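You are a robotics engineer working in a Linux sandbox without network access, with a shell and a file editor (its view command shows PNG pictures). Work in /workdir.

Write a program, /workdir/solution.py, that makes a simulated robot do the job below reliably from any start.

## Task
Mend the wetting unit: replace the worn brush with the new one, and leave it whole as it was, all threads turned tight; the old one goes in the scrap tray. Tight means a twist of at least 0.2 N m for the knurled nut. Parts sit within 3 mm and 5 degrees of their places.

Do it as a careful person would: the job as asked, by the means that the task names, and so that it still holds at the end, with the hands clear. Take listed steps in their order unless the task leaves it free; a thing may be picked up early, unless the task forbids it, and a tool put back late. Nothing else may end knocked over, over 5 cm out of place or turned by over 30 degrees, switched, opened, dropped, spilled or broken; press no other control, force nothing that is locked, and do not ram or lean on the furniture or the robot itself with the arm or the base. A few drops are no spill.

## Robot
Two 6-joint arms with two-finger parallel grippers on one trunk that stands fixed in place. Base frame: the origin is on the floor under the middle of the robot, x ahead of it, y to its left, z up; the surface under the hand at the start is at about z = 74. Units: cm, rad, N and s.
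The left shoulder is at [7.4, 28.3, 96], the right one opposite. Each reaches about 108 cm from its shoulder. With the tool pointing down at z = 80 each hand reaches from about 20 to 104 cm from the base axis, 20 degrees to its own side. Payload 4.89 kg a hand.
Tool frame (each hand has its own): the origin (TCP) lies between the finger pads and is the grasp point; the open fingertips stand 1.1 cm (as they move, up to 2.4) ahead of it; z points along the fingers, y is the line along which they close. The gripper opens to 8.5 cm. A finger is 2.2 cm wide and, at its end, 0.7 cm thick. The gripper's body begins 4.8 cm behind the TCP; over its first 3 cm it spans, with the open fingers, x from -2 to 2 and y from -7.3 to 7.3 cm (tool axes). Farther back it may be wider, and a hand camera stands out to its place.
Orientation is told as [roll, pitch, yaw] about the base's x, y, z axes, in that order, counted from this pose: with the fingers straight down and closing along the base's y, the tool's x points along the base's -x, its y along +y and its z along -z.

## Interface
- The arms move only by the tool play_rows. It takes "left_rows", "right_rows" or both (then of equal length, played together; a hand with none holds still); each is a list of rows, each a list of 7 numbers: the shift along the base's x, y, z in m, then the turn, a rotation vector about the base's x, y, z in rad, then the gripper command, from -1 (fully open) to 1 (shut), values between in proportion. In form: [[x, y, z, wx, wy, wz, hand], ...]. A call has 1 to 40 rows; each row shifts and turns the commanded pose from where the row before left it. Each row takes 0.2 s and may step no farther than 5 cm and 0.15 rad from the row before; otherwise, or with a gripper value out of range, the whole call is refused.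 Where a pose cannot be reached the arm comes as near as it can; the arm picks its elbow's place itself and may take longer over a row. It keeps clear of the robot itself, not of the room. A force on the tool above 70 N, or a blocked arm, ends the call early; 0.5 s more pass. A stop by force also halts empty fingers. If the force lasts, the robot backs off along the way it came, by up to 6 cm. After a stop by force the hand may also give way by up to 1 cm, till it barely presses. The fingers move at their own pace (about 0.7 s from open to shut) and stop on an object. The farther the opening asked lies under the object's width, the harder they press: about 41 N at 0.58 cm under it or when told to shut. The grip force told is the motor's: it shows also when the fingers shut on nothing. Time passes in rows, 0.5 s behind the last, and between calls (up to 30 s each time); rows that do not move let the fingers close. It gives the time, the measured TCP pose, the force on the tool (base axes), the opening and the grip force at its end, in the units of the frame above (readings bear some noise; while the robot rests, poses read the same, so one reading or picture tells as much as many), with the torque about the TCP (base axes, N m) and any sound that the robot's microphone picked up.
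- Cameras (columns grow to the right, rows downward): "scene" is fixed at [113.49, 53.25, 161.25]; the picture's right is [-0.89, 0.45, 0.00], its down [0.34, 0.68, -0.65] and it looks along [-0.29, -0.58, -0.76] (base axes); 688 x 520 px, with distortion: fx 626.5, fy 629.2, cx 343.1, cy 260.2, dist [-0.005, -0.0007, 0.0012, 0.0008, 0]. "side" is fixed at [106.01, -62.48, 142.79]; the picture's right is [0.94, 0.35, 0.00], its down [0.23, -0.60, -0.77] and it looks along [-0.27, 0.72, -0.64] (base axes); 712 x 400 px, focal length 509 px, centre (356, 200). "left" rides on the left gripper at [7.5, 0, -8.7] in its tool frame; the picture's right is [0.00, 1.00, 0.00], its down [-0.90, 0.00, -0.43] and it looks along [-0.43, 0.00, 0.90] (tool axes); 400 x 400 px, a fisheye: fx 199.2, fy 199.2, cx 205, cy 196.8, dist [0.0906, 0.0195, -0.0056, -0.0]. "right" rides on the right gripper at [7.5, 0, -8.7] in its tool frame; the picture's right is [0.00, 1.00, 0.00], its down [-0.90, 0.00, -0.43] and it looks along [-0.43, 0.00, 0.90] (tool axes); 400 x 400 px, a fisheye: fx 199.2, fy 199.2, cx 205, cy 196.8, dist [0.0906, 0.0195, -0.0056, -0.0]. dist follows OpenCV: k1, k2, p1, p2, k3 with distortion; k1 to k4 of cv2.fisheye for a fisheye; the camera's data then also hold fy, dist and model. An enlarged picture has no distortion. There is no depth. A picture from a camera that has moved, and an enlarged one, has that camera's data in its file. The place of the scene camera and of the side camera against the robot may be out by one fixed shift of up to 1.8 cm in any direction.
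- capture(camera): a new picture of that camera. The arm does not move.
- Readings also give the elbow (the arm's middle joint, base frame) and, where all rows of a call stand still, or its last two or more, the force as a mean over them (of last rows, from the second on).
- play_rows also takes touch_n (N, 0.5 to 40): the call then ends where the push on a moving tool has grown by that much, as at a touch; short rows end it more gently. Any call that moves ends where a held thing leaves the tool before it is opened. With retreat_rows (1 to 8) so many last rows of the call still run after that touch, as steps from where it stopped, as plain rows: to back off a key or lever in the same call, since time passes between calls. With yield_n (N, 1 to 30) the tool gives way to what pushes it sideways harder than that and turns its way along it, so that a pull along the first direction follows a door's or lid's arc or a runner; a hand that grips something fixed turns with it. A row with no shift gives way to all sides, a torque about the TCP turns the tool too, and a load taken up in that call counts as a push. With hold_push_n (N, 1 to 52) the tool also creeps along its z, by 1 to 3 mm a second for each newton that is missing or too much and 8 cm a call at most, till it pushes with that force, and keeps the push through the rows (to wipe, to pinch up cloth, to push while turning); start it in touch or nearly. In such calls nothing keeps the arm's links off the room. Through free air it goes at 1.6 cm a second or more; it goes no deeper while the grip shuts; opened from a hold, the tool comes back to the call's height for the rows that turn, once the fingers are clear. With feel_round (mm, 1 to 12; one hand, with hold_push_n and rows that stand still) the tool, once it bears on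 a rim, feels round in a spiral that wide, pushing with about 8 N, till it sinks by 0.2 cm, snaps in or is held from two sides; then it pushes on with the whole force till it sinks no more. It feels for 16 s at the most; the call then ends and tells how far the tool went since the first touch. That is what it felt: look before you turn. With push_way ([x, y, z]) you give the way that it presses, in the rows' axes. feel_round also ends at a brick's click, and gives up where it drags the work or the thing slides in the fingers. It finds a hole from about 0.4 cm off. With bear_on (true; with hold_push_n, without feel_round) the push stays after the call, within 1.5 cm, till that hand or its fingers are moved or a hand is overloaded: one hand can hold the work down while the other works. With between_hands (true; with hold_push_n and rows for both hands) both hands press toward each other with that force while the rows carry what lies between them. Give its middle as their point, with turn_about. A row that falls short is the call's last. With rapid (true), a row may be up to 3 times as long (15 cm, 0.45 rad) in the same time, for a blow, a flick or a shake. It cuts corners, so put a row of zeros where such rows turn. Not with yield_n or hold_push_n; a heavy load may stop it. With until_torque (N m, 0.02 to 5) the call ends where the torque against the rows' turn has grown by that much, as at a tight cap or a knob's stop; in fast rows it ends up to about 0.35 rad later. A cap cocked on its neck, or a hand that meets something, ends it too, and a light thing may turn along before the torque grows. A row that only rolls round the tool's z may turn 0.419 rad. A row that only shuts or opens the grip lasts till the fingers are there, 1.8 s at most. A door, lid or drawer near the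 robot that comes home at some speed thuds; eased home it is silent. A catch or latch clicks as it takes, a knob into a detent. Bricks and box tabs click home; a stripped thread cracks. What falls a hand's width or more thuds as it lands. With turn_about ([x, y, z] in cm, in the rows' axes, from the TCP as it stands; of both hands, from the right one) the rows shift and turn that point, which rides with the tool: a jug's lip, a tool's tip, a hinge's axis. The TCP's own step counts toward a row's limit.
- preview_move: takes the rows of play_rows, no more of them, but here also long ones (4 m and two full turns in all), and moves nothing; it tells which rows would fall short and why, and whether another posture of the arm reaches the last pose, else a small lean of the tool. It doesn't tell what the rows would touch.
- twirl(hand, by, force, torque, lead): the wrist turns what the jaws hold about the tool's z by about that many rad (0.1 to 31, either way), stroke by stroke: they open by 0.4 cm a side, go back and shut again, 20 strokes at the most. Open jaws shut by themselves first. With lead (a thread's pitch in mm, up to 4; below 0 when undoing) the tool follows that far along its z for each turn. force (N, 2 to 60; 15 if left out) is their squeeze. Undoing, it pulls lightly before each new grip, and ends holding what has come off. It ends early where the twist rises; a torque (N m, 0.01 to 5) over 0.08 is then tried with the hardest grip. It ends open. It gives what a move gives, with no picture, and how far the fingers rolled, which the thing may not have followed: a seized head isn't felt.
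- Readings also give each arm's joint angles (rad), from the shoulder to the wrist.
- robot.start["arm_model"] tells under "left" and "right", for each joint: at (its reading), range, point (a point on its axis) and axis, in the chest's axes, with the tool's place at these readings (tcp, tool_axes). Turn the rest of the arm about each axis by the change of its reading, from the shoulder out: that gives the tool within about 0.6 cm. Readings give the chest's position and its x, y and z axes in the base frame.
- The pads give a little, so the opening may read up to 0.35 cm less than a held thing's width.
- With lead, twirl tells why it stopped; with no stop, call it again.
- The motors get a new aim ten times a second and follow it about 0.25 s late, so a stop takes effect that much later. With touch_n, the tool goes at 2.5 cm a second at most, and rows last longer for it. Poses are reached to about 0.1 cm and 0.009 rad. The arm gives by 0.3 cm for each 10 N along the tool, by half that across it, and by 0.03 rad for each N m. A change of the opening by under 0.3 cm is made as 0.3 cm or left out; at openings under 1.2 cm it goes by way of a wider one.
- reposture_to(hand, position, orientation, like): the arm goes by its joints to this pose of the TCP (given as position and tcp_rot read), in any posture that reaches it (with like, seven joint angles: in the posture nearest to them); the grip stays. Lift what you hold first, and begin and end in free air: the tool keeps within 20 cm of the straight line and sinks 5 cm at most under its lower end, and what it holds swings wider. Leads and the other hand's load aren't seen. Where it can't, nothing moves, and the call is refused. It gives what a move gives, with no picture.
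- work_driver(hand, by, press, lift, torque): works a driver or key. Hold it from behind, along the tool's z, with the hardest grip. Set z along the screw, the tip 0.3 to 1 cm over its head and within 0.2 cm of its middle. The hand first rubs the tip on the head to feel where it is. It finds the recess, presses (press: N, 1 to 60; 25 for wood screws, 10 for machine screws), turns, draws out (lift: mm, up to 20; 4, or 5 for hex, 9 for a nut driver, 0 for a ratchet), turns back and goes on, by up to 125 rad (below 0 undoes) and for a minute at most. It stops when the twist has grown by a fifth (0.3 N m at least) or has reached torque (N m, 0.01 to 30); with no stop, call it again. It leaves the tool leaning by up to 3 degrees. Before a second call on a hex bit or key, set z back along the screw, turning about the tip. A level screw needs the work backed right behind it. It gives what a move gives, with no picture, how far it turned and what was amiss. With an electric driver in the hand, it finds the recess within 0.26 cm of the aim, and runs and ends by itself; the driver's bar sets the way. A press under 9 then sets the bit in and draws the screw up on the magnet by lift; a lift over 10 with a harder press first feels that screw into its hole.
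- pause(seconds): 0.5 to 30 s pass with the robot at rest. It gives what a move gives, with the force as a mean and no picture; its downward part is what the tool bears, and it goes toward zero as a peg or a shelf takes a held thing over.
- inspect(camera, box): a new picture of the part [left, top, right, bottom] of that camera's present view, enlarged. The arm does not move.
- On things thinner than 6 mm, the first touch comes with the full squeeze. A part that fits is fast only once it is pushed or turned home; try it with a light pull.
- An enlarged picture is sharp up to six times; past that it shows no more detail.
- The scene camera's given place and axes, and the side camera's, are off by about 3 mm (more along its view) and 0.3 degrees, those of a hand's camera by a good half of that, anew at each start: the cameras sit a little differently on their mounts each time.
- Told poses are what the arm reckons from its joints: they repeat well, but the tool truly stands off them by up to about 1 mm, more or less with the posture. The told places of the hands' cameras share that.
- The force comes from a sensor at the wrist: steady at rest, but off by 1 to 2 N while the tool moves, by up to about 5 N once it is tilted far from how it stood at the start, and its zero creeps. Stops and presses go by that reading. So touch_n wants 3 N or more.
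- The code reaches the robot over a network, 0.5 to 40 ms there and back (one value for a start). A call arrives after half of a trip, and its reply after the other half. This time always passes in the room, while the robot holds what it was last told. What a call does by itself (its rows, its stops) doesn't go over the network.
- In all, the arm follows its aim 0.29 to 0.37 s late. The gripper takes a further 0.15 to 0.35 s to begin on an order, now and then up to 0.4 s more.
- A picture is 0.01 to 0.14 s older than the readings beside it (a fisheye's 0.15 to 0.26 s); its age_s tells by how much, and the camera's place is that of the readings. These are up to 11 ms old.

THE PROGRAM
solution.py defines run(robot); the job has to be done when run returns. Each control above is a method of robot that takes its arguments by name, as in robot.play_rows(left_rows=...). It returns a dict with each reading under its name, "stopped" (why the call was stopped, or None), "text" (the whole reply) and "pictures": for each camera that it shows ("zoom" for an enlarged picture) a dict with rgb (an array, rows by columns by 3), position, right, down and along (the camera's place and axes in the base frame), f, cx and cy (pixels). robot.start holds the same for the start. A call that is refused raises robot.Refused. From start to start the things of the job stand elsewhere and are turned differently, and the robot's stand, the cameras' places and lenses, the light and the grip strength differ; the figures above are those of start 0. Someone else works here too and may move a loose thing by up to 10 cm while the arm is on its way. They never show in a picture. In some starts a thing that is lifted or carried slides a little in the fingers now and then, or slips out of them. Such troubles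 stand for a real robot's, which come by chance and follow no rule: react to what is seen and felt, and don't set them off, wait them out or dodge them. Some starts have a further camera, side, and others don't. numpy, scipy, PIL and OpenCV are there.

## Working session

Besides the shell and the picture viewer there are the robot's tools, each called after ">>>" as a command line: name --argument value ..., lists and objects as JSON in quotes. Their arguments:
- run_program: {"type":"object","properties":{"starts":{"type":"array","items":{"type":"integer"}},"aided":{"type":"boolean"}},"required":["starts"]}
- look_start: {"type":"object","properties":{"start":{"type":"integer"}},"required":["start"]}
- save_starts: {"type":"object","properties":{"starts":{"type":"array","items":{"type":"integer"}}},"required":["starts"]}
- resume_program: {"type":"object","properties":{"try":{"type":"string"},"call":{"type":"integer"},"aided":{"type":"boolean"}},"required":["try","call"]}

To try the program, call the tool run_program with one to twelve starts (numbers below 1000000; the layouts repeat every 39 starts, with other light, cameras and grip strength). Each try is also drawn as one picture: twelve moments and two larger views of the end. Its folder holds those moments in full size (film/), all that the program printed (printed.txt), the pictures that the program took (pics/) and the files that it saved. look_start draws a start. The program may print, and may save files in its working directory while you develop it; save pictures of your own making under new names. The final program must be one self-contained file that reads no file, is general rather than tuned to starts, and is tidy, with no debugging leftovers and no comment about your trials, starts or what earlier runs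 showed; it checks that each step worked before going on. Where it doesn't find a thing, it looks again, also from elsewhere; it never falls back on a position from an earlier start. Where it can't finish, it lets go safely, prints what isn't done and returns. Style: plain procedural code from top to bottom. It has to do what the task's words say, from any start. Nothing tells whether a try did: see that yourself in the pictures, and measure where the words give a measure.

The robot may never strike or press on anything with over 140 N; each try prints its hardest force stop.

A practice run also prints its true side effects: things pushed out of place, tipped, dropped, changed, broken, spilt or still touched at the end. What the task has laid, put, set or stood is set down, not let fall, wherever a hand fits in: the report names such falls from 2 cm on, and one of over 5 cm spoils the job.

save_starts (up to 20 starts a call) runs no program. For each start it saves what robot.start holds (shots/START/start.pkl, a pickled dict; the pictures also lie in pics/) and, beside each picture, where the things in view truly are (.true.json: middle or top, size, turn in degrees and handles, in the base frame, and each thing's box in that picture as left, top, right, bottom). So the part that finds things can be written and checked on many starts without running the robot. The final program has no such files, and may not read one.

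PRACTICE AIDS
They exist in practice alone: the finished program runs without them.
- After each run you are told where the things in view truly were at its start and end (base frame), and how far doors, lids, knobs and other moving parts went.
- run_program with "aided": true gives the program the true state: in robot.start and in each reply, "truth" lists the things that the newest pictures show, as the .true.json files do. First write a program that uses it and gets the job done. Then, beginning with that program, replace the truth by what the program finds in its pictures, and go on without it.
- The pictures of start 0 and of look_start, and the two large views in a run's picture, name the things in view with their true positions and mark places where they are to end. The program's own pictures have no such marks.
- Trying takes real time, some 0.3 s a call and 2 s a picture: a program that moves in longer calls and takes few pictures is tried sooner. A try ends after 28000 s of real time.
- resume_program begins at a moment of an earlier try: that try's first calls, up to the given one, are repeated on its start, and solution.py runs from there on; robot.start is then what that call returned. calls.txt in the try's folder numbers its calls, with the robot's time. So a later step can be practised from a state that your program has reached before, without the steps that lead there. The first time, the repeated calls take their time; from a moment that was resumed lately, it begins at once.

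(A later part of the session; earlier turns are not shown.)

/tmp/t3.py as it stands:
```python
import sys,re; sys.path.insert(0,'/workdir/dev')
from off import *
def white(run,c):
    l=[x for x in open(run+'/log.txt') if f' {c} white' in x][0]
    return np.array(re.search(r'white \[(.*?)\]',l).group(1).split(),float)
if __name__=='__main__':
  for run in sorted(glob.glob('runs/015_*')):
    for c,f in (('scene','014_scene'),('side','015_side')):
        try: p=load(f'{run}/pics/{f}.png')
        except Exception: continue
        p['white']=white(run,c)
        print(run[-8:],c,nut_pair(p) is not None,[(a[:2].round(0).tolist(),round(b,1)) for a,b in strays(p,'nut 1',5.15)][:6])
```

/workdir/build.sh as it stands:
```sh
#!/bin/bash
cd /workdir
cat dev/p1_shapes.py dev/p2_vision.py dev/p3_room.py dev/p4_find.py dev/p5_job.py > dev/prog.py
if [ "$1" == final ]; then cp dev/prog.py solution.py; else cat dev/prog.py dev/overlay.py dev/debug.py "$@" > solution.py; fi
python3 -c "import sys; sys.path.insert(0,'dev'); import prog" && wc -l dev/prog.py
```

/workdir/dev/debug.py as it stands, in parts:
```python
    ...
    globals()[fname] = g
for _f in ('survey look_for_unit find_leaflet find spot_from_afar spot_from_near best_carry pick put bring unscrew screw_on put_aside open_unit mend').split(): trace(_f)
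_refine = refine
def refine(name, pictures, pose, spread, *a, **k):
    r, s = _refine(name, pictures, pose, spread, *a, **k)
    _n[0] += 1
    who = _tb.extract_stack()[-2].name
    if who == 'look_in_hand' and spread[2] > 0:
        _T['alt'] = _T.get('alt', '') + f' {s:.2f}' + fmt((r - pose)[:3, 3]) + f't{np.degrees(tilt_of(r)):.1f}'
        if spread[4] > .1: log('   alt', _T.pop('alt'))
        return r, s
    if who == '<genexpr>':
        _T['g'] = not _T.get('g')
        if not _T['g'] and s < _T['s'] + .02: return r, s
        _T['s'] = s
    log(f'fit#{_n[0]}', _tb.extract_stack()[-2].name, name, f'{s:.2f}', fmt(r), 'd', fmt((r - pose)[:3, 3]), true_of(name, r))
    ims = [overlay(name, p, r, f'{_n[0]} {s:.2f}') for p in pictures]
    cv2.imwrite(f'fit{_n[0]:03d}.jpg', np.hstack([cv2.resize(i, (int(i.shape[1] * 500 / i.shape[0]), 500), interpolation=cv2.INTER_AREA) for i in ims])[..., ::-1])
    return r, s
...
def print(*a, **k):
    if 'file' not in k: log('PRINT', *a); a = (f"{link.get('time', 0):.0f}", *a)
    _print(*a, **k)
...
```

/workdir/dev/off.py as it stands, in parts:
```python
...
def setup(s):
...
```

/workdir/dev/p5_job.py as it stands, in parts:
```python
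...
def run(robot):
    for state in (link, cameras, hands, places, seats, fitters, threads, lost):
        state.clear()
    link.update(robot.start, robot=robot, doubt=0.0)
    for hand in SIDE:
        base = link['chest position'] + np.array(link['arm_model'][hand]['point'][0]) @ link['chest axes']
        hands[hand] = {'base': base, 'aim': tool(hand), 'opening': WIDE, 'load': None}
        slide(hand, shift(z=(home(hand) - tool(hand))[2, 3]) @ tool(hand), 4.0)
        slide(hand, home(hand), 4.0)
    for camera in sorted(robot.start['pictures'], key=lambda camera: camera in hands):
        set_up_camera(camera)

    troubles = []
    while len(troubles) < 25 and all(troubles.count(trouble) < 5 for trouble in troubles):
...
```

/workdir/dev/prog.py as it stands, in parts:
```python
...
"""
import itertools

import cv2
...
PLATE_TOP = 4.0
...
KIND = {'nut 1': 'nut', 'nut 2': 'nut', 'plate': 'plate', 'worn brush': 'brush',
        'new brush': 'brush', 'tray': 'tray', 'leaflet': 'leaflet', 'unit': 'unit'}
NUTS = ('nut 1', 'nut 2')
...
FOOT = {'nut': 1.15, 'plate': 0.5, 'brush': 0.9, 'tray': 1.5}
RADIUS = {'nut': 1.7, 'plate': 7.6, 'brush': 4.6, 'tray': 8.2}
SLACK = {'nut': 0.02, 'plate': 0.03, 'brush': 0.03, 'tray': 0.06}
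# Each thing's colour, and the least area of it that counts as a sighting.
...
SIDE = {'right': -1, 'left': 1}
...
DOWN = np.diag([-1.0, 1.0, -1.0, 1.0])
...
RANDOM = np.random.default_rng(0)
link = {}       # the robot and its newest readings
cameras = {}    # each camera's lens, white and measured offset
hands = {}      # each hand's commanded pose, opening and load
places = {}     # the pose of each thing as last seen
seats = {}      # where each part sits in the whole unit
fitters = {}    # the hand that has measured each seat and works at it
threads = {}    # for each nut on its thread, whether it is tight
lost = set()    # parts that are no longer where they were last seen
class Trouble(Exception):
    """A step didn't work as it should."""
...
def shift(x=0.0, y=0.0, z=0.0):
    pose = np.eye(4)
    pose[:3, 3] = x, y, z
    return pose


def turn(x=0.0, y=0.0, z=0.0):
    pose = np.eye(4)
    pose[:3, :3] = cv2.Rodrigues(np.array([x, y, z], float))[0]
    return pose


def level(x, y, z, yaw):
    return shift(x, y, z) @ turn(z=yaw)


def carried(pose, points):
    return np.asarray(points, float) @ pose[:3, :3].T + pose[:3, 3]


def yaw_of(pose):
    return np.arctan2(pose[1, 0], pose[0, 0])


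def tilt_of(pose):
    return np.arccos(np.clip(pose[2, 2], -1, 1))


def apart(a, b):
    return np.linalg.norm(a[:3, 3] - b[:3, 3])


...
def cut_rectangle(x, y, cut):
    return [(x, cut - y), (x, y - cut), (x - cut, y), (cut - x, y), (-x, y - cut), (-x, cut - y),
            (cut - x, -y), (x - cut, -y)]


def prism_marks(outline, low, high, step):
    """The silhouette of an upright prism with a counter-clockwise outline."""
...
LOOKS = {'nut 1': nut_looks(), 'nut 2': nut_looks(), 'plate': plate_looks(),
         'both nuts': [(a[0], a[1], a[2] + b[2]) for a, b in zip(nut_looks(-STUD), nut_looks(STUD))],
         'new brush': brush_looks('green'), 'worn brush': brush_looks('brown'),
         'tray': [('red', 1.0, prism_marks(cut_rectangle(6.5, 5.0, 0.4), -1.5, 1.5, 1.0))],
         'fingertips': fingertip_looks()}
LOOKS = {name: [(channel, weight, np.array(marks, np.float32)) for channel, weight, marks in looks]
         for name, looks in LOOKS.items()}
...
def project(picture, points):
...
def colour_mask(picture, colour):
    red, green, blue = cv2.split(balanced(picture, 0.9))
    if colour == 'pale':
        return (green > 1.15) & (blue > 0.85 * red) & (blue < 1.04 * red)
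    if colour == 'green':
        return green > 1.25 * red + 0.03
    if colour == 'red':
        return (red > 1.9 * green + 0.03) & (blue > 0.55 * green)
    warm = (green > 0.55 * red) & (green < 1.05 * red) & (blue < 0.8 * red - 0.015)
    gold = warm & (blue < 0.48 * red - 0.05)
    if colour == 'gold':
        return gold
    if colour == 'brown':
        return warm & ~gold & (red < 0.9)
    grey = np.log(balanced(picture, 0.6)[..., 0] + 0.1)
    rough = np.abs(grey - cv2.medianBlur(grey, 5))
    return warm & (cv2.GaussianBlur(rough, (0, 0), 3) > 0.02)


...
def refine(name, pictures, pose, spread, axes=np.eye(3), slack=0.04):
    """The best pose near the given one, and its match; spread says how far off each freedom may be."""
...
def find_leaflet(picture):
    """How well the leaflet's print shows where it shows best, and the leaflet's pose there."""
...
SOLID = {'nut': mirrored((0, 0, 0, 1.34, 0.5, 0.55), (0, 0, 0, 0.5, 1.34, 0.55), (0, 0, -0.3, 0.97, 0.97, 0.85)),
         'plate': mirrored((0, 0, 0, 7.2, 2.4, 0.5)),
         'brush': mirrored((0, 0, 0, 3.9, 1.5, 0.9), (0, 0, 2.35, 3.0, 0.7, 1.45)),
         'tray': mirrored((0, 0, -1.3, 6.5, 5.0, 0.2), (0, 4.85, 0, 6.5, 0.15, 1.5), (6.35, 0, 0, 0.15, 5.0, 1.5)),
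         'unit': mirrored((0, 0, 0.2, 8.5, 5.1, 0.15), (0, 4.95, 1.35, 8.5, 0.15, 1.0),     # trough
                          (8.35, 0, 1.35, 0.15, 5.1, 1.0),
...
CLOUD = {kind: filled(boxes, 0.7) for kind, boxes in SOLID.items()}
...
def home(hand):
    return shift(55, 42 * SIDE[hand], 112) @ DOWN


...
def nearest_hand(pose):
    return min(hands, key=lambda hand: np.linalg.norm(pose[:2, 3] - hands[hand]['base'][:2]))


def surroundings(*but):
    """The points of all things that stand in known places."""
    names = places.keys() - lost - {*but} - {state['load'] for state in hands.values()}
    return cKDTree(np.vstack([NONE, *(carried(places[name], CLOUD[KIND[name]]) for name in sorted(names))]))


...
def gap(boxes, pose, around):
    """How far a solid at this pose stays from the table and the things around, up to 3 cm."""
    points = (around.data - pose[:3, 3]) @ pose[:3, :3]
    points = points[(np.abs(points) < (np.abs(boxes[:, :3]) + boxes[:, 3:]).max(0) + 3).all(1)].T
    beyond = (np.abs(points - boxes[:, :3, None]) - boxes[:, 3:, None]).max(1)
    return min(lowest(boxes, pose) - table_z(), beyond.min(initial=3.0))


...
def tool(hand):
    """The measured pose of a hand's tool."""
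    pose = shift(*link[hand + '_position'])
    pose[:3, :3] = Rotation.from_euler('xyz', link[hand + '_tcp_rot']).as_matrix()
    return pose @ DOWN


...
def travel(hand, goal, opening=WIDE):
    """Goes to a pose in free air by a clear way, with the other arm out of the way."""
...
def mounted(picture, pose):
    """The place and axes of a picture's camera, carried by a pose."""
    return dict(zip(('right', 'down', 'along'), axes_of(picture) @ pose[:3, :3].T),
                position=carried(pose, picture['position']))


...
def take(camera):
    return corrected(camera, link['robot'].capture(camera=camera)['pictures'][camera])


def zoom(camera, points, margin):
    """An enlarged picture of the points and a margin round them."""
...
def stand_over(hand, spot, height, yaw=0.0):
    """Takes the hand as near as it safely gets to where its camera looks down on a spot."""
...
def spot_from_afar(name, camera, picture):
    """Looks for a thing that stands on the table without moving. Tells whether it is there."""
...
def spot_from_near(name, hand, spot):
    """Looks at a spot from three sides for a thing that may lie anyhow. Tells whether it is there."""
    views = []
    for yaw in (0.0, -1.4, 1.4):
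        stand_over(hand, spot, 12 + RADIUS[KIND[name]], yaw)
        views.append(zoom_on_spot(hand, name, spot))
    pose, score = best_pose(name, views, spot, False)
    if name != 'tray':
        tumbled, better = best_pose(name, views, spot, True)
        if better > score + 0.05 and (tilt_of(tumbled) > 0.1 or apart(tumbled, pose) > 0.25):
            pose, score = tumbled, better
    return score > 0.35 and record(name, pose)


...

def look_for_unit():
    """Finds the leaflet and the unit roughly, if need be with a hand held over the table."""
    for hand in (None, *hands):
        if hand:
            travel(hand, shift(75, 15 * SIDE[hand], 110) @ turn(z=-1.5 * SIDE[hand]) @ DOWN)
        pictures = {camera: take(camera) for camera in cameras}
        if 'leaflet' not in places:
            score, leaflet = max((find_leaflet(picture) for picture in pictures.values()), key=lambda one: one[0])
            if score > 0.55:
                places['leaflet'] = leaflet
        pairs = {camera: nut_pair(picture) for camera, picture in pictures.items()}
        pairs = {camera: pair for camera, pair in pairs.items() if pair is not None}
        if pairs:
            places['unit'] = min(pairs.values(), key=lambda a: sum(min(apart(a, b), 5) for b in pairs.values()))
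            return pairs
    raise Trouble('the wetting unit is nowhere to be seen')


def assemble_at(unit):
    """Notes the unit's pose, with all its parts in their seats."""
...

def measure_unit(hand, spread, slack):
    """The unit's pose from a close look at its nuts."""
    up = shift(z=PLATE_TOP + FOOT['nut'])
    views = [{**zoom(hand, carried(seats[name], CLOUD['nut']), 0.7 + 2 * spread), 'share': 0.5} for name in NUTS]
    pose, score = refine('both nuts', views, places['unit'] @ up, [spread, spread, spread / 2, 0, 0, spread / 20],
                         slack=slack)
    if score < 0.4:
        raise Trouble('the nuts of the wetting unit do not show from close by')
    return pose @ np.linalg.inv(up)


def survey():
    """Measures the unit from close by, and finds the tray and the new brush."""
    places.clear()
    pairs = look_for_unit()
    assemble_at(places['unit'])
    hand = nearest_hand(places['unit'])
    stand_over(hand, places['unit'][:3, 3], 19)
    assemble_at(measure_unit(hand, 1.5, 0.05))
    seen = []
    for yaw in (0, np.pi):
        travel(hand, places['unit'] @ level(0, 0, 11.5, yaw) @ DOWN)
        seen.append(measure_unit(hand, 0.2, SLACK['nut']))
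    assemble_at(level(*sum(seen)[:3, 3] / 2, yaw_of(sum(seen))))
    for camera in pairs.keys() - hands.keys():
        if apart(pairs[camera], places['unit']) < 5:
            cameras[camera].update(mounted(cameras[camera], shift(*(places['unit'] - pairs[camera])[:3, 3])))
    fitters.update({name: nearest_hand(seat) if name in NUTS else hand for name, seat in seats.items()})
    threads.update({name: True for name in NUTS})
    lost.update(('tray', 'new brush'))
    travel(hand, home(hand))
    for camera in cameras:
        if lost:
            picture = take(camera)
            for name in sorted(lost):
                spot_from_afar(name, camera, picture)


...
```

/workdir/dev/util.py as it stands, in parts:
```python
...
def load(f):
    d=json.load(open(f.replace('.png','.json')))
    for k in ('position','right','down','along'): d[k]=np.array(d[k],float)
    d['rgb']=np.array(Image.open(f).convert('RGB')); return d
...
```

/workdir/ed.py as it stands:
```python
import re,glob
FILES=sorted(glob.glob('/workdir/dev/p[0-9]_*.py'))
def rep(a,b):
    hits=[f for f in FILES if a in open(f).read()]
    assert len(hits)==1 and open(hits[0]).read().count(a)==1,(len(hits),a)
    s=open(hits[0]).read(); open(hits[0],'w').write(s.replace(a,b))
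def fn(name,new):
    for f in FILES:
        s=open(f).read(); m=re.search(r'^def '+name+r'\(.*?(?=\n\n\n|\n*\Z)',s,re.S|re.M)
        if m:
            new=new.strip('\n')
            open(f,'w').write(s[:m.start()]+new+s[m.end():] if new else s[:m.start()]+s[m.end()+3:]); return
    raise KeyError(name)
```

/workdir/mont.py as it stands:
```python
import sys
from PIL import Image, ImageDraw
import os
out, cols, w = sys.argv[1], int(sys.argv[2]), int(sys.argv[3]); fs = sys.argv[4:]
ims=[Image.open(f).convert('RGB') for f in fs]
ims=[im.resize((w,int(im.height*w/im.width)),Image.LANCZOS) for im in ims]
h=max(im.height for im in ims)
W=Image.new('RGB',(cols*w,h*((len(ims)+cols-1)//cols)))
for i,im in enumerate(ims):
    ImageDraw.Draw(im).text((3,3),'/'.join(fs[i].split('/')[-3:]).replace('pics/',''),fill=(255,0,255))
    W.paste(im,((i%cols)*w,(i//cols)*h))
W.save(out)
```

View /tmp/m.png

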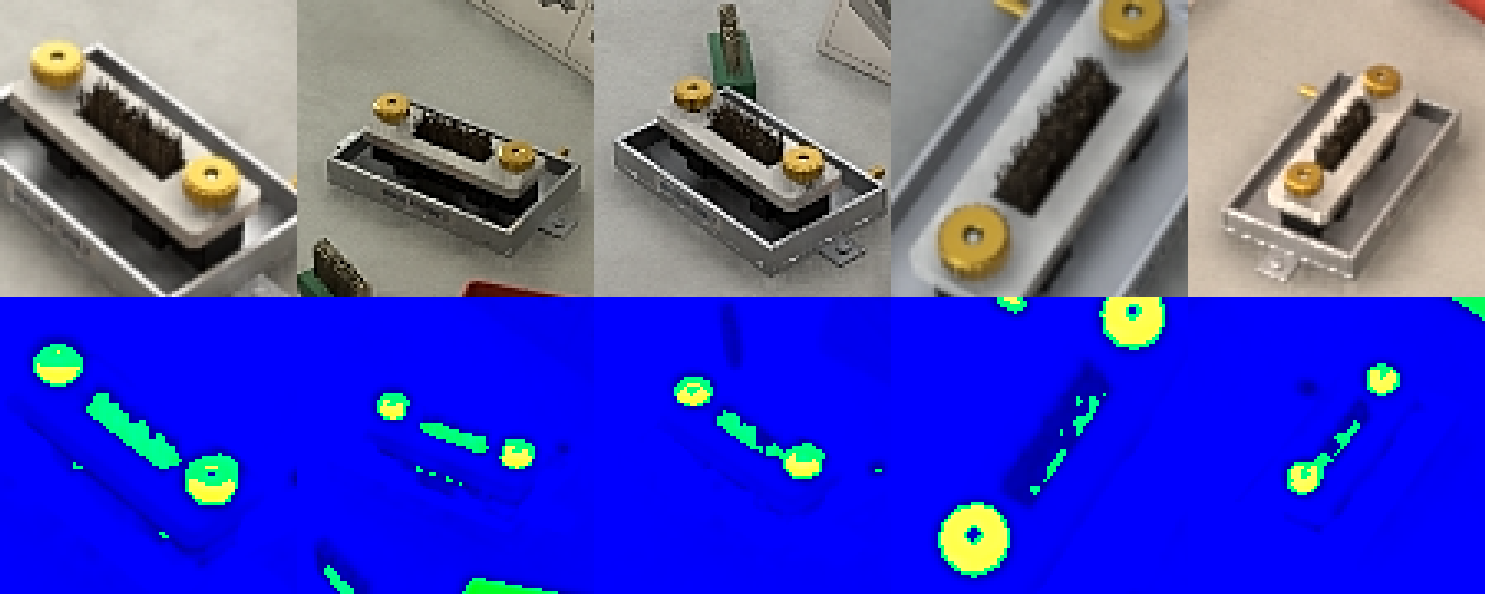

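```bash
cd /workdir && cat > /tmp/e1.py <<'EOF'
import sys; sys.path.insert(0,'/workdir')
from ed import *
rep("gold = warm & (blue < 0.48 * red - 0.05)","gold = warm & (blue < np.maximum(0.48 * red - 0.05, red - 0.48))")
fn('look_for_unit','''
def look_all_round():
    """A picture from each camera. Notes where the leaflet stands if one of them shows it."""
    pictures = {camera: take(camera) for camera in cameras}
    score, leaflet = max((find_leaflet(picture) for picture in pictures.values()), key=lambda one: one[0])
    if score > 0.55:
        places['leaflet'] = leaflet
    return pictures


def look_for_unit():
    """The unit's rough pose, if need be as seen with a hand held over the table."""
    for hand in (None, *hands):
        if hand:
            travel(hand, shift(75, 15 * SIDE[hand], 110) @ turn(z=-1.5 * SIDE[hand]) @ DOWN)
        pairs = [pair for pair in map(nut_pair, look_all_round().values()) if pair is not None]
        if pairs:
            return min(pairs, key=lambda a: sum(min(apart(a, b), 5) for b in pairs) + RANDOM.uniform(0, link['doubt']))
    raise Trouble('the wetting unit is nowhere to be seen')
''')
fn('measure_unit','''
def measure_unit(camera, spread, slack):
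    """The unit's pose from a close look at its nuts."""
    up = shift(z=PLATE_TOP + FOOT['nut'])
    views = [{**zoom(camera, carried(seats[name], CLOUD['nut']), 0.7 + 2 * spread), 'share': 0.5} for name in NUTS]
    freedom = np.array([1, 1, 0.5 if camera in hands else 0, 0, 0, 0.05])
    pose, score = refine('both nuts', views, places['unit'] @ up, spread * freedom, slack=slack)
    if score < 0.4:
        raise Trouble('the nuts of the wetting unit do not show from close by')
    return pose @ np.linalg.inv(up)
''')
fn('survey','''
def survey():
    """Measures the unit from close by, sets the fixed cameras right by it and finds the tray and the new brush."""
    places.clear()
    assemble_at(look_for_unit())
    hand = nearest_hand(places['unit'])
    stand_over(hand, places['unit'][:3, 3], 19)
    assemble_at(measure_unit(hand, 1.5, 0.05))
    seen = []
    for yaw in (0, np.pi):
        travel(hand, places['unit'] @ level(0, 0, 11.5, yaw) @ DOWN)
        seen.append(measure_unit(hand, 0.2, SLACK['nut']))
    assemble_at(level(*sum(seen)[:3, 3] / 2, yaw_of(sum(seen))))
    travel(hand, home(hand))
    for camera in sorted(cameras.keys() - hands.keys()):
        with contextlib.suppress(Trouble):
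            error = (places['unit'] - measure_unit(camera, 1.5, 0.08))[:3, 3]
            cameras[camera].update(mounted(cameras[camera], shift(*error)))
    fitters.update({name: nearest_hand(seat) if name in NUTS else hand for name, seat in seats.items()})
    threads.update({name: True for name in NUTS})
    lost.update(('tray', 'new brush'))
    for camera, picture in look_all_round().items():
        for name in sorted(lost):
            spot_from_afar(name, camera, picture)
''')
rep("import itertools\n","import contextlib\nimport itertools\n")
EOF
python3 /tmp/e1.py && ./build.sh && python3 /tmp/t3.py | sed 's/np.float64//g' | cut -c1-110; cat > /tmp/t5.py <<'EOF'
import sys; sys.path.insert(0,'/tmp')
from t3 import *
from scipy.optimize import minimize
items=[]
for run in sorted(glob.glob('runs/015_*')):
    s=int(run.split('start')[1]); setup(s); n=0
    sc=load(run+'/pics/014_scene.png')
    for f in sorted(glob.glob(run+'/pics/0[2-5]*_zoom.png')):
        p=load(f); c='scene' if np.allclose(p['position'],sc['position']) else 'side' if p['position'][2]>130 else 'left' 
        p['white']=white(run,c)
        m=colour_mask(p,'red')
        uv=project(p,carried(places['tray'],CLOUD['tray']))
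        if m.mean()>.08 and uv.min()>0 and (uv<m.shape[::-1]).all():
            pose,score=refine('tray',[p],places['tray'],[1,1,0,0,0,.03],slack=.06); items.append([p,pose]); print(s,f[-12:],c,round(score,2))
def model(q):
    x,y,cut,lo,hi,taper=q
    m=np.array(prism_marks(cut_rectangle(x,y,cut),lo,hi,1.0),np.float32)
    k=(hi-m[:,0,2])/(hi-lo)*taper
    m[:,0,0]*=1-k/x; m[:,0,1]*=1-k/y
    LOOKS['tray']=[('red',1.0,m)]
def ev(q):
    model(q); return np.array([refine('tray',[p],pose,[.15,.15,0,0,0,.01],slack=.04)[1] for p,pose in items])
for q in ((6.5,5,.4,-1.5,1.5,0),(6.5,5,.5,-1.5,1.5,.2),(6.5,5,.5,-1.5,1.5,.3),(6.5,5,.5,-1.3,1.5,.2),(6.45,4.95,.5,-1.3,1.45,0),(6.45,4.95,.5,-1.4,1.45,.1),(6.4,4.9,.5,-1.4,1.45,0),(6.4,4.9,.5,-1.3,1.45,0),(6.35,4.85,.5,-1.4,1.45,0)):
    e=ev(q); print(q,e.mean().round(3),e.min().round(2))
EOF
python3 /tmp/t5.py | tail -9
```

```text
1304 dev/prog.py
_start12 scene True [([69.0, -15.0], (5.6)), ([69.0, -3.0], (5.0)), ([35.0, -4.0], (1.5))]
_start12 side True [([69.0, -5.0], (4.6)), ([69.0, -16.0], (4.5))]
_start14 scene True [([79.0, -5.0], (5.7)), ([79.0, 6.0], (5.0)), ([46.0, -11.0], (1.8))]
_start14 side True [([78.0, -6.0], (3.8)), ([78.0, 6.0], (3.7))]
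_start15 scene True [([68.0, -5.0], (4.9)), ([68.0, -17.0], (4.8))]
_start15 side True [([69.0, -15.0], (4.4)), ([69.0, -4.0], (3.8)), ([38.0, 2.0], (1.1))]
_start17 scene True [([74.0, -0.0], (4.8)), ([74.0, -12.0], (4.4))]
_start17 side True [([74.0, -11.0], (3.5)), ([74.0, 1.0], (2.8))]
_start18 scene True [([79.0, -10.0], (4.6)), ([79.0, -22.0], (3.7))]
_start18 side True [([79.0, -20.0], (3.2)), ([79.0, -8.0], (2.6))]
5_start3 scene True [([68.0, 1.0], (4.8)), ([68.0, -11.0], (4.6))]
5_start3 side True [([67.0, -10.0], (3.7)), ([67.0, 2.0], (2.7))]
5_start4 scene True [([72.0, 5.0], (4.6)), ([72.0, -7.0], (4.4))]
5_start4 side True [([73.0, -5.0], (4.8)), ([73.0, 7.0], (4.4))]
5_start5 scene True [([73.0, -15.0], (4.7)), ([73.0, -4.0], (4.0)), ([38.0, -2.0], (1.3))]
5_start5 side True [([73.0, -5.0], (4.0)), ([73.0, -17.0], (3.8))]
(6.5, 5, 0.4, -1.5, 1.5, 0) 0.575 0.43
(6.5, 5, 0.5, -1.5, 1.5, 0.2) 0.67 0.53
(6.5, 5, 0.5, -1.5, 1.5, 0.3) 0.697 0.57
(6.5, 5, 0.5, -1.3, 1.5, 0.2) 0.72 0.57
(6.45, 4.95, 0.5, -1.3, 1.45, 0) 0.702 0.54
(6.45, 4.95, 0.5, -1.4, 1.45, 0.1) 0.694 0.56
(6.4, 4.9, 0.5, -1.4, 1.45, 0) 0.65 0.53
(6.4, 4.9, 0.5, -1.3, 1.45, 0) 0.656 0.55
(6.35, 4.85, 0.5, -1.4, 1.45, 0) 0.622 0.48
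```

```bash
cd /workdir && sed -i 's/^for q in ((.*/for q in ((6.45,4.95,.5,-1.15,1.45,0),(6.45,4.95,.5,-1.0,1.45,0),(6.5,5,.5,-1.1,1.45,0),(6.45,4.95,.5,-1.25,1.45,.1),(6.45,4.95,.5,-1.25,1.45,.2),(6.45,4.95,.5,-1.15,1.4,0),(6.4,4.9,.5,-1.15,1.5,0)):/' /tmp/t5.py && python3 /tmp/t5.py | tail -7
```

```text
(6.45, 4.95, 0.5, -1.15, 1.45, 0) 0.7 0.57
(6.45, 4.95, 0.5, -1.0, 1.45, 0) 0.708 0.59
(6.5, 5, 0.5, -1.1, 1.45, 0) 0.709 0.51
(6.45, 4.95, 0.5, -1.25, 1.45, 0.1) 0.696 0.6
(6.45, 4.95, 0.5, -1.25, 1.45, 0.2) 0.667 0.53
(6.45, 4.95, 0.5, -1.15, 1.4, 0) 0.691 0.58
(6.4, 4.9, 0.5, -1.15, 1.5, 0) 0.654 0.57
```

```bash
cd /workdir && cat > /tmp/e1.py <<'EOF'
import sys; sys.path.insert(0,'/workdir')
from ed import *
rep("cut_rectangle(6.5, 5.0, 0.4), -1.5, 1.5, 1.0)","cut_rectangle(6.47, 4.97, 0.5), -1.1, 1.45, 1.0)")
rep("'tray': 0.06}","'tray': 0.08}")
rep('''        if better > score + 0.05 and (tilt_of(tumbled) > 0.1 or apart(tumbled, pose) > 0.25):
''','''        propped = gap(SOLID[KIND[name]], shift(z=1) @ tumbled, surroundings()) < 0.9 or apart(tumbled, pose) > 0.3
        if better > score + 0.05 and (tilt_of(tumbled) > 0.5 or propped):
''')
rep('''        propped = gap(SOLID[KIND[name]], shift(z=1) @ tumbled, surroundings()) < 0.9 or apart(tumbled, pose) > 0.3
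''','''        propped = surroundings().query(carried(tumbled, CLOUD[KIND[name]]))[0].min() < 0.8
''')
s=open('dev/debug.py').read()
s=s.replace('''    ims = [overlay''','''    _pk.dump((who, name, [{k_: v for k_, v in p.items() if k_ in ('rgb','position','right','down','along','f','cx','cy','white','share')} for p in pictures], pose, spread, a, k, r, s, link.get('truth'), dict(places), set(lost), {h: tool(h) for h in hands}), open(f'fit{_n[0]:03d}.pkl', 'wb'))
    ims = [overlay''').replace("survey look_for_unit find_leaflet find","survey find")
open('dev/debug.py','w').write(s)
EOF
python3 /tmp/e1.py && ./build.sh
```

```text
1305 dev/prog.py
```

>>> run_program --starts '[1,14,3,18]' --aided true

```text
start 1: the program ran to its end; ended at 740 s after 333 calls; force stops 0; side effects: none; picture: runs/016_start1/film.png
truly, at the start (base frame, cm): new brush middle [92.0, -34.1, 76.3], turned -102.0 degrees; clamp plate middle [89.0, -15.0, 77.5], turned 90.0 degrees; knurled nut middle [89.0, -20.8, 78.9], turned 90.0 degrees; knurled nut middle [89.0, -9.2, 78.9], turned 90.0 degrees; worn brush middle [89.0, -15.0, 77.5], turned 90.0 degrees; scrap tray top [104.0, 2.1, 74.4], turned 95.0 degrees; leaflet middle [66.6, -20.3, 87.3], turned 101.0 degrees
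truly, at the end (base frame, cm): new brush middle [89.0, -15.0, 77.5], turned -89.0 degrees; clamp plate middle [89.0, -15.0, 77.5], turned 90.0 degrees; knurled nut middle [89.0, -20.8, 78.9], turned -111.0 degrees; knurled nut middle [89.0, -9.2, 78.9], turned 38.0 degrees; worn brush middle [104.6, 2.5, 76.7], turned 122.0 degrees; scrap tray top [104.0, 2.1, 74.4], turned 95.0 degrees; leaflet middle [65.8, -20.6, 87.3], turned 100.0 degrees
288 Trouble: the plate slipped from the fingers
586 The nut 1 is tight at 0.37 N m.
719 The nut 2 is tight at 0.40 N m.
740 The wetting unit is mended.

start 14: the program ran to its end; ended at 431 s after 206 calls; force stops 0; side effects: none; picture: runs/016_start14/film.png
truly, at the start (base frame, cm): new brush middle [96.0, 1.9, 76.3], turned -111.0 degrees; clamp plate middle [79.0, 0.0, 77.5], turned 90.0 degrees; knurled nut middle [79.0, -5.8, 78.9], turned 90.0 degrees; knurled nut middle [79.0, 5.8, 78.9], turned 90.0 degrees; worn brush middle [79.0, 0.0, 77.5], turned 90.0 degrees; scrap tray top [93.4, 16.8, 74.4], turned 107.0 degrees; leaflet middle [48.7, -5.3, 87.3], turned 73.0 degrees
truly, at the end (base frame, cm): new brush middle [96.0, 1.9, 76.3], turned -111.0 degrees; clamp plate middle [66.5, -12.5, 74.5], turned 90.0 degrees; knurled nut middle [74.1, -12.3, 74.8], turned -85.0 degrees; knurled nut middle [74.0, 12.5, 74.8], turned -92.0 degrees; worn brush middle [81.3, 17.5, 76.3], turned 120.0 degrees; scrap tray top [93.4, 16.8, 74.4], turned 107.0 degrees; scrap tray middle [93.4, 16.8, 75.5], turned 107.0 degrees; leaflet middle [48.7, -5.3, 87.3], turned 73.0 degrees
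309 Trouble: the tray has been moved
335 Trouble: the tray is not where it should be
376 Trouble: the tray has been moved
381 Trouble: the worn brush slipped from the fingers
415 Trouble: the worn brush is not where it should be
418 Trouble: the left hand finds no clear way
420 Trouble: the left hand finds no clear way
422 Trouble: the left hand finds no clear way
425 Trouble: the left hand finds no clear way
427 Trouble: the left hand finds no clear way
431 Trouble: the left hand finds no clear way
431 Not done: the worn brush in the tray, the new brush in its seat, the plate in its place, nut 1 tight, nut 2 tight

start 3: the program ran to its end; ended at 884 s after 404 calls; force stops 0; side effects: none; picture: runs/016_start3/film.png
truly, at the start (base frame, cm): new brush middle [57.5, 0.8, 76.3], turned -134.0 degrees; clamp plate middle [69.0, -5.0, 77.5], turned 90.0 degrees; knurled nut middle [69.0, -10.8, 78.9], turned 90.0 degrees; knurled nut middle [69.0, 0.8, 78.9], turned 90.0 degrees; worn brush middle [69.0, -5.0, 77.5], turned 90.0 degrees; scrap tray top [79.8, 18.9, 74.4], turned 85.0 degrees; scrap tray middle [79.8, 18.9, 75.5], turned 85.0 degrees
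truly, at the end (base frame, cm): new brush middle [69.0, -5.1, 77.5], turned -89.0 degrees; clamp plate middle [69.0, -4.9, 77.5], turned 90.0 degrees; knurled nut middle [69.0, -10.8, 78.9], turned -117.0 degrees; knurled nut middle [69.0, 0.8, 78.9], turned -116.0 degrees; worn brush middle [80.1, 19.1, 76.7], turned 85.0 degrees; scrap tray top [79.8, 18.9, 74.4], turned 85.0 degrees
308 Trouble: the worn brush slipped from the fingers
728 The nut 1 is tight at 0.37 N m.
869 The nut 2 is tight at 0.39 N m.
884 The wetting unit is mended.

start 18: the program ran to its end; ended at 588 s after 282 calls; force stops 0; side effects: none; picture: runs/016_start18/film.png
truly, at the start (base frame, cm): new brush middle [88.4, -38.9, 76.3], turned 106.0 degrees; clamp plate middle [79.0, -15.0, 77.5], turned 90.0 degrees; knurled nut middle [79.0, -20.8, 78.9], turned 90.0 degrees; knurled nut middle [79.0, -9.2, 78.9], turned 90.0 degrees; worn brush middle [79.0, -15.0, 77.5], turned 90.0 degrees; scrap tray top [79.3, 13.2, 74.4], turned 70.0 degrees; leaflet middle [47.9, -11.6, 87.3], turned 83.0 degrees; scrap tray middle [79.3, 13.2, 75.5], turned 70.0 degrees
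truly, at the end (base frame, cm): new brush middle [79.0, -15.0, 77.5], turned 90.0 degrees; clamp plate middle [66.5, -15.0, 74.5], turned 90.0 degrees; knurled nut middle [82.7, -16.9, 76.0], turned -93.0 degrees; knurled nut middle [74.1, -2.5, 74.8], turned -99.0 degrees; worn brush middle [79.5, 13.7, 76.7], turned 70.0 degrees; scrap tray top [79.3, 13.2, 74.4], turned 70.0 degrees; leaflet middle [47.9, -11.6, 87.3], turned 83.0 degrees
137 Trouble: the nut 1 slipped from the fingers
440 Trouble: the nut 1 is not where it should be
486 Trouble: no hand can carry the nut 1 from where it lies
504 Trouble: no hand can carry the nut 1 from where it lies
527 Trouble: no hand can carry the nut 1 from where it lies
549 Trouble: no hand can carry the nut 1 from where it lies
572 Trouble: no hand can carry the nut 1 from where it lies
588 Not done: the plate in its place, nut 1 tight, nut 2 tight
```

```bash
cd /workdir; for s in 1 14 3 18; do echo "== $s"; grep -B7 -A8 -m1 "slipped" runs/016_start$s/log.txt | cut -c1-190; done
```

```text
== 1
 271.8       -> True 
 271.8      put_aside @119 plate
 271.8        best_carry @120 plate [230] <89.03 -15.01 77.47 y90.1 t0.0>
 271.8         -> (right (0.00 <0.00 0.00 1.85 y180.0 t180.0> <0.00 0.00 1.85 y180.0 t180.0> 4.80) <84.03 -47.51 74.47 y60.0 t0.0>) 
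 271.8        pick @120 right plate (0.00 <0.00 0.00 1.85 y180.0 t180.0> <0.00 0.00 1.85 y180.0 t180.0> 4.80)
 275.4          fit#24 locate plate 0.73 <89.03 -15.07 77.47 y90.1 t0.0> d [-0.   -0.06  0.  ] TRUE [89.0, -15.0, 77.5] y90.0 t0
 284.9        put @126 right plate <84.03 -47.51 74.47 y60.0 t0.0> [2]
 287.6          TROUBLE in play the plate slipped from the fingers
 287.6          play travel right <86.60 -30.66 83.52 y75.8 t0.4> F [-0.1, -0.4, -0.6] M [0.03, 0.0, 0.01] w 2.11  the held thing left the  
 287.6  PRINT Trouble: the plate slipped from the fingers
 295.2  play feel right <86.58 -30.71 78.74 y75.8 t0.3> F [-0.1, -1.1, 1.7] M [0.12, 0.05, 0.02] w 0.0  the force on the tool ch 
 298.9  mend @130
 298.9    find @130 plate
 305.7      spot_from_near @138 plate right [ 92.94 -33.41  76.47]
 317.2        fit#25 <genexpr> plate 0.22 <89.04 -29.03 74.47 y-112.5 t0.0> d [ 0.04 -0.04 -0.  ] TRUE [87.6, -28.6, 76.1] y82.0 t13
 317.2        fit#27 <genexpr> plate 0.79 <87.66 -28.70 75.99 y-98.1 t12.8> d [ 0.02 -0.   -0.01] TRUE [87.6, -28.6, 76.1] y82.0 t13
== 14
 376.2  PRINT Trouble: the tray has been moved
 376.2  mend @181
 376.2    best_carry @181 worn brush [712] <92.31 17.87 78.20 y122.3 t0.5>
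 376.2     -> (left (0.00 <2.44 0.00 1.93 y180.0 t180.0> <2.44 0.00 1.93 y180.0 t180.0> 3.00) <81.51 17.47 74.89 y120.0 t0.0>) 
 376.2    put @181 left worn brush <81.51 17.47 74.89 y120.0 t0.0> [2]
 379.7      fit#54 look_in_hand worn brush 0.72 <81.34 17.54 76.25 y119.9 t0.3> d [ 0.05 -0.09 -0.  ] TRUE [81.3, 17.5, 77.7] y119.0 t0
 379.7         alt  0.73[ 0.05 -0.08 -0.09]t0.3 0.73[ 0.04 -0.07 -0.06]t1.4 0.73[ 0.04 -0.07 -0.06]t1.4
 381.2      TROUBLE in play the worn brush slipped from the fingers
 381.2  PRINT Trouble: the worn brush slipped from the fingers
 382.6  play feel left <80.12 19.81 78.29 y119.9 t0.1> F [0.0, -0.9, 0.1] M [0.1, -0.02, -0.03] w 1.4  the force on the tool ch 
 386.5  mend @187
 386.5    find @187 worn brush
 391.2      spot_from_near @189 worn brush left [81.   17.67 76.35]
 401.0        fit#58 <genexpr> worn brush 0.78 <81.38 17.53 74.89 y119.8 t0.0> d [0.03 0.05 0.  ] TRUE [81.3, 17.5, 76.3] y120.0 t0
 401.0        fit#60 <genexpr> worn brush 0.85 <81.38 17.52 74.64 y-60.3 t176.8> d [ 0.    0.   -0.02] TRUE [81.3, 17.5, 76.3] y120.0 t0
 401.0       -> True cpu 3.2
== 3
 292.3      put_aside @130 nut 2
 292.3       -> True 
 292.3    bring @131 worn brush [900] False
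 292.3      best_carry @131 worn brush [900] <79.99 19.11 75.22 y-94.7 t0.0> None
 292.3       -> (left (0.00 <0.00 0.00 1.90 y180.0 t180.0> <0.00 0.00 1.90 y180.0 t180.0> 3.00) <79.99 19.11 75.22 y85.3 t0.0>) 
 292.3      pick @131 left worn brush (0.00 <0.00 0.00 1.90 y180.0 t180.0> <0.00 0.00 1.90 y180.0 t180.0> 3.00)
 300.9        fit#30 locate worn brush 0.79 <68.99 -4.94 76.02 y89.2 t0.0> d [-0.01  0.04  0.  ] TRUE [69.0, -5.1, 77.5] y90.0 t0
 308.5        TROUBLE in play the worn brush slipped from the fingers
 308.5        play feel left <68.98 -4.92 79.84 y89.2 t0.3> F [0.2, -0.6, -1.0] M [0.1, 0.02, -0.02] w 1.4  the held thing left the  
 308.5  PRINT Trouble: the worn brush slipped from the fingers
 310.4  play feel left <68.99 -4.93 79.51 y89.2 t0.3> F [0.5, -0.5, -0.1] M [0.08, 0.05, 0.01] w 1.4  the force on the tool ch 
 313.9  mend @141
 313.9    find @141 worn brush
 321.4      spot_from_near @144 worn brush right [68.92 -5.2  76.42]
 331.0        fit#31 <genexpr> worn brush 0.61 <69.13 -4.99 74.82 y-89.7 t0.0> d [0.01 0.01 0.  ] TRUE [69.0, -5.0, 77.5] y89.0 t0
 331.0        fit#33 <genexpr> worn brush 0.80 <69.00 -5.03 75.69 y-90.7 t6.3> d [-0.   -0.   -0.04] TRUE [69.0, -5.0, 77.5] y89.0 t0
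== 18
  28.1    open_unit @36
  28.1      unscrew @36 nut 1
  36.9        fit#12 locate nut 1 0.75 <79.05 -20.71 79.18 y90.2 t0.0> d [-0.01  0.   -0.  ] TRUE [79.0, -20.8, 78.9] y90.0 t0
 134.6      put_aside @67 nut 1
 134.6        best_carry @68 nut 1 [2212] <79.02 -20.73 81.52 y90.0 t0.2>
 134.6         -> (right (0.00 <-0.00 0.00 1.65 y180.0 t180.0> <-0.00 0.00 1.65 y180.0 t180.0> 2.68) <74.04 -27.41 75.18 y90.0 t0.0>) 
 134.6        put @68 right nut 1 <74.04 -27.41 75.18 y90.0 t0.0> [2]
 136.9          TROUBLE in play the nut 1 slipped from the fingers
 136.9          play travel right <74.01 -27.47 82.95 y90.0 t0.1> F [-0.5, -0.1, 0.2] M [0.02, -0.09, 0.01] w 0.0  the held thing left the  
 136.9  PRINT Trouble: the nut 1 slipped from the fingers
 138.6  mend @70
 138.6    find @70 nut 1
 141.7      spot_from_near @72 nut 1 right [ 77.57 -26.48  76.53]
 151.6        fit#13 <genexpr> nut 1 0.68 <78.08 -26.44 75.18 y80.8 t0.0> d [ 0.03  0.   -0.  ] TRUE [78.1, -26.4, 75.2] y-110.0 t165
 151.6        fit#15 <genexpr> nut 1 0.84 <78.16 -26.28 74.78 y-88.5 t15.0> d [-0.01  0.02  0.02] TRUE [78.1, -26.4, 75.2] y-110.0 t165
 151.6       -> True cpu 2.7
```

```bash
cd /workdir && awk '$1>150' runs/016_start18/log.txt | grep -v " alt " | grep -E "nut 1|PRINT|play" | cut -c1-180 | head -40; python3 mont.py /tmp/m.png 1 1500 runs/016_start18/fit015.jpg runs/016_start18/fit0$(grep "genexpr> nut" runs/016_start18/log.txt | sed -n 4p | sed 's/.*fit#\([0-9]*\).*/\1/').jpg
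```

```text
 151.6        fit#13 <genexpr> nut 1 0.68 <78.08 -26.44 75.18 y80.8 t0.0> d [ 0.03  0.   -0.  ] TRUE [78.1, -26.4, 75.2] y-110.0 t165
 151.6        fit#15 <genexpr> nut 1 0.84 <78.16 -26.28 74.78 y-88.5 t15.0> d [-0.01  0.02  0.02] TRUE [78.1, -26.4, 75.2] y-110.0 t165
 151.6      put_aside @78 nut 1
 168.7        play feel right <79.03 -9.20 81.01 y89.9 t0.2> F [-3.8, -2.5, 0.5] M [0.08, -0.15, 0.01] w 2.72  the force on the tool ch 
 177.6        play feel right <79.03 -9.22 80.96 y89.9 t0.2> F [-3.8, -2.4, 0.1] M [0.07, -0.24, 0.0] w 2.72  the force on the tool ch 
 193.7        play feel right <79.02 -9.19 81.06 y89.9 t0.3> F [-4.8, -2.4, 0.1] M [0.03, -0.28, 0.01] w 2.72  the force on the tool ch 
 210.4        play feel right <79.03 -9.18 81.17 y90.2 t0.4> F [-4.7, -3.3, -0.1] M [0.09, -0.2, 0.04] w 2.72  the force on the tool ch 
 241.0        play feel right <79.03 -9.20 81.35 y89.9 t0.4> F [-2.7, -2.4, 0.1] M [-0.01, 0.07, 0.01] w 2.68  the force on the tool ch 
 249.8        play feel right <79.04 -9.16 81.37 y90.2 t0.3> F [-3.9, -2.3, 0.2] M [-0.01, -0.06, 0.03] w 2.68  the force on the tool ch 
 258.6        play feel right <79.05 -9.17 81.44 y90.2 t0.5> F [-3.5, -2.1, 0.4] M [-0.01, -0.1, 0.03] w 2.68  the force on the tool ch 
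 277.7          play feel right <74.13 -2.48 76.76 y90.1 t0.5> F [-0.6, -0.3, 0.5] M [0.06, -0.13, 0.01] w 2.68  the force on the tool ch 
 302.4          play feel right <66.63 -14.79 76.38 y90.2 t0.3> F [-0.6, -0.6, 0.8] M [-0.04, -0.05, 0.03] w 4.81  the force on the tool ch 
 305.4      put_aside @138 nut 1
 327.8        play feel right <79.47 13.73 77.17 y70.1 t20.3> F [-0.4, 0.2, 0.6] M [-0.08, -0.02, 0.0] w 3.0  the force on the tool ch 
 355.2        play feel right <78.98 -14.81 78.76 y90.0 t0.5> F [-0.4, 0.1, 0.4] M [0.06, -0.07, 0.02] w 3.0  the force on the tool ch 
 363.7        play feel right <79.11 -14.85 78.77 y90.1 t0.2> F [-0.5, -0.4, 0.0] M [0.09, -0.1, 0.01] w 3.0  the force on the tool ch 
 372.0        play feel right <78.91 -14.80 78.77 y90.1 t0.2> F [-0.9, 0.1, -0.2] M [0.02, -0.16, 0.02] w 3.0  the force on the tool ch 
 381.5        play feel right <79.08 -14.93 78.05 y90.1 t0.3> F [-0.7, -0.1, 0.1] M [0.06, -0.14, 0.03] w 3.0  the force on the tool ch 
 409.7        play feel right <79.06 -14.91 79.54 y90.1 t0.3> F [-0.8, -0.2, -0.3] M [0.09, -0.13, 0.0] w 4.81  the force on the tool ch 
 412.9    bring @192 nut 1 [12] True
 412.9      best_carry @192 nut 1 [12] <79.05 -20.71 79.80 y90.2 t0.0> right
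 412.9      pick @192 right nut 1 (1.80 <-0.34 0.00 1.92 y180.0 t170.0> <-0.34 0.00 1.92 y180.0 t170.0> 2.72)
 420.1        fit#60 locate nut 1 0.68 <78.11 -26.31 74.78 y-121.1 t15.0> d [-0.04 -0.04 -0.  ] TRUE [78.1, -26.4, 75.2] y-110.0 t165
 428.8      put @198 right nut 1 <79.05 -20.71 79.80 y-119.8 t0.0> [21]
 431.9        fit#61 look_in_hand nut 1 0.52 <79.06 -20.77 81.53 y-119.8 t0.2> d [-0. -0.  0.] TRUE [79.1, -20.7, 81.9] y-109.0 t179
 437.2        play feel right <79.29 -20.35 81.95 y-119.8 t10.2> F [-1.0, -0.2, 0.3] M [0.03, -0.15, 0.04] w 2.64  the force on the tool ch 
 440.2        fit#65 locate nut 1 0.18 <80.39 -20.16 79.80 y-119.8 t0.0> d [ 1.34  0.55 -0.  ] TRUE [82.7, -16.9, 76.0] y-93.0 t90
 440.2  PRINT Trouble: the nut 1 is not where it should be
 441.2    find @206 nut 1
 446.1      spot_from_near @208 nut 1 right [ 82.85 -17.01  76.53]
 456.2        fit#66 <genexpr> nut 1 0.45 <83.04 -16.89 75.18 y149.5 t0.0> d [-0.01 -0.04 -0.  ] TRUE [82.7, -16.9, 76.0] y-93.0 t90
 456.2        fit#68 <genexpr> nut 1 0.82 <83.08 -16.86 75.79 y-94.8 t90.9> d [ 0.03 -0.02  0.05] TRUE [82.7, -16.9, 76.0] y-93.0 t90
 456.2    put_aside @214 nut 1
 456.2      best_carry @215 nut 1 [2416] <83.08 -16.86 75.78 y175.1 t91.0>
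 456.2      best_carry @215 nut 1 [1226] <83.08 -16.86 75.78 y175.1 t91.0>
 456.2      best_carry @215 nut 1 [2416] <83.08 -16.86 75.78 y175.1 t91.0>
 456.2      put_aside @215 nut 1
 456.2        best_carry @216 nut 1 [2416] <83.08 -16.86 75.78 y175.1 t91.0>
 456.2        best_carry @216 nut 1 [1226] <83.08 -16.86 75.78 y175.1 t91.0>
 456.2        best_carry @216 nut 1 [2416] <83.08 -16.86 75.78 y175.1 t91.0>
```

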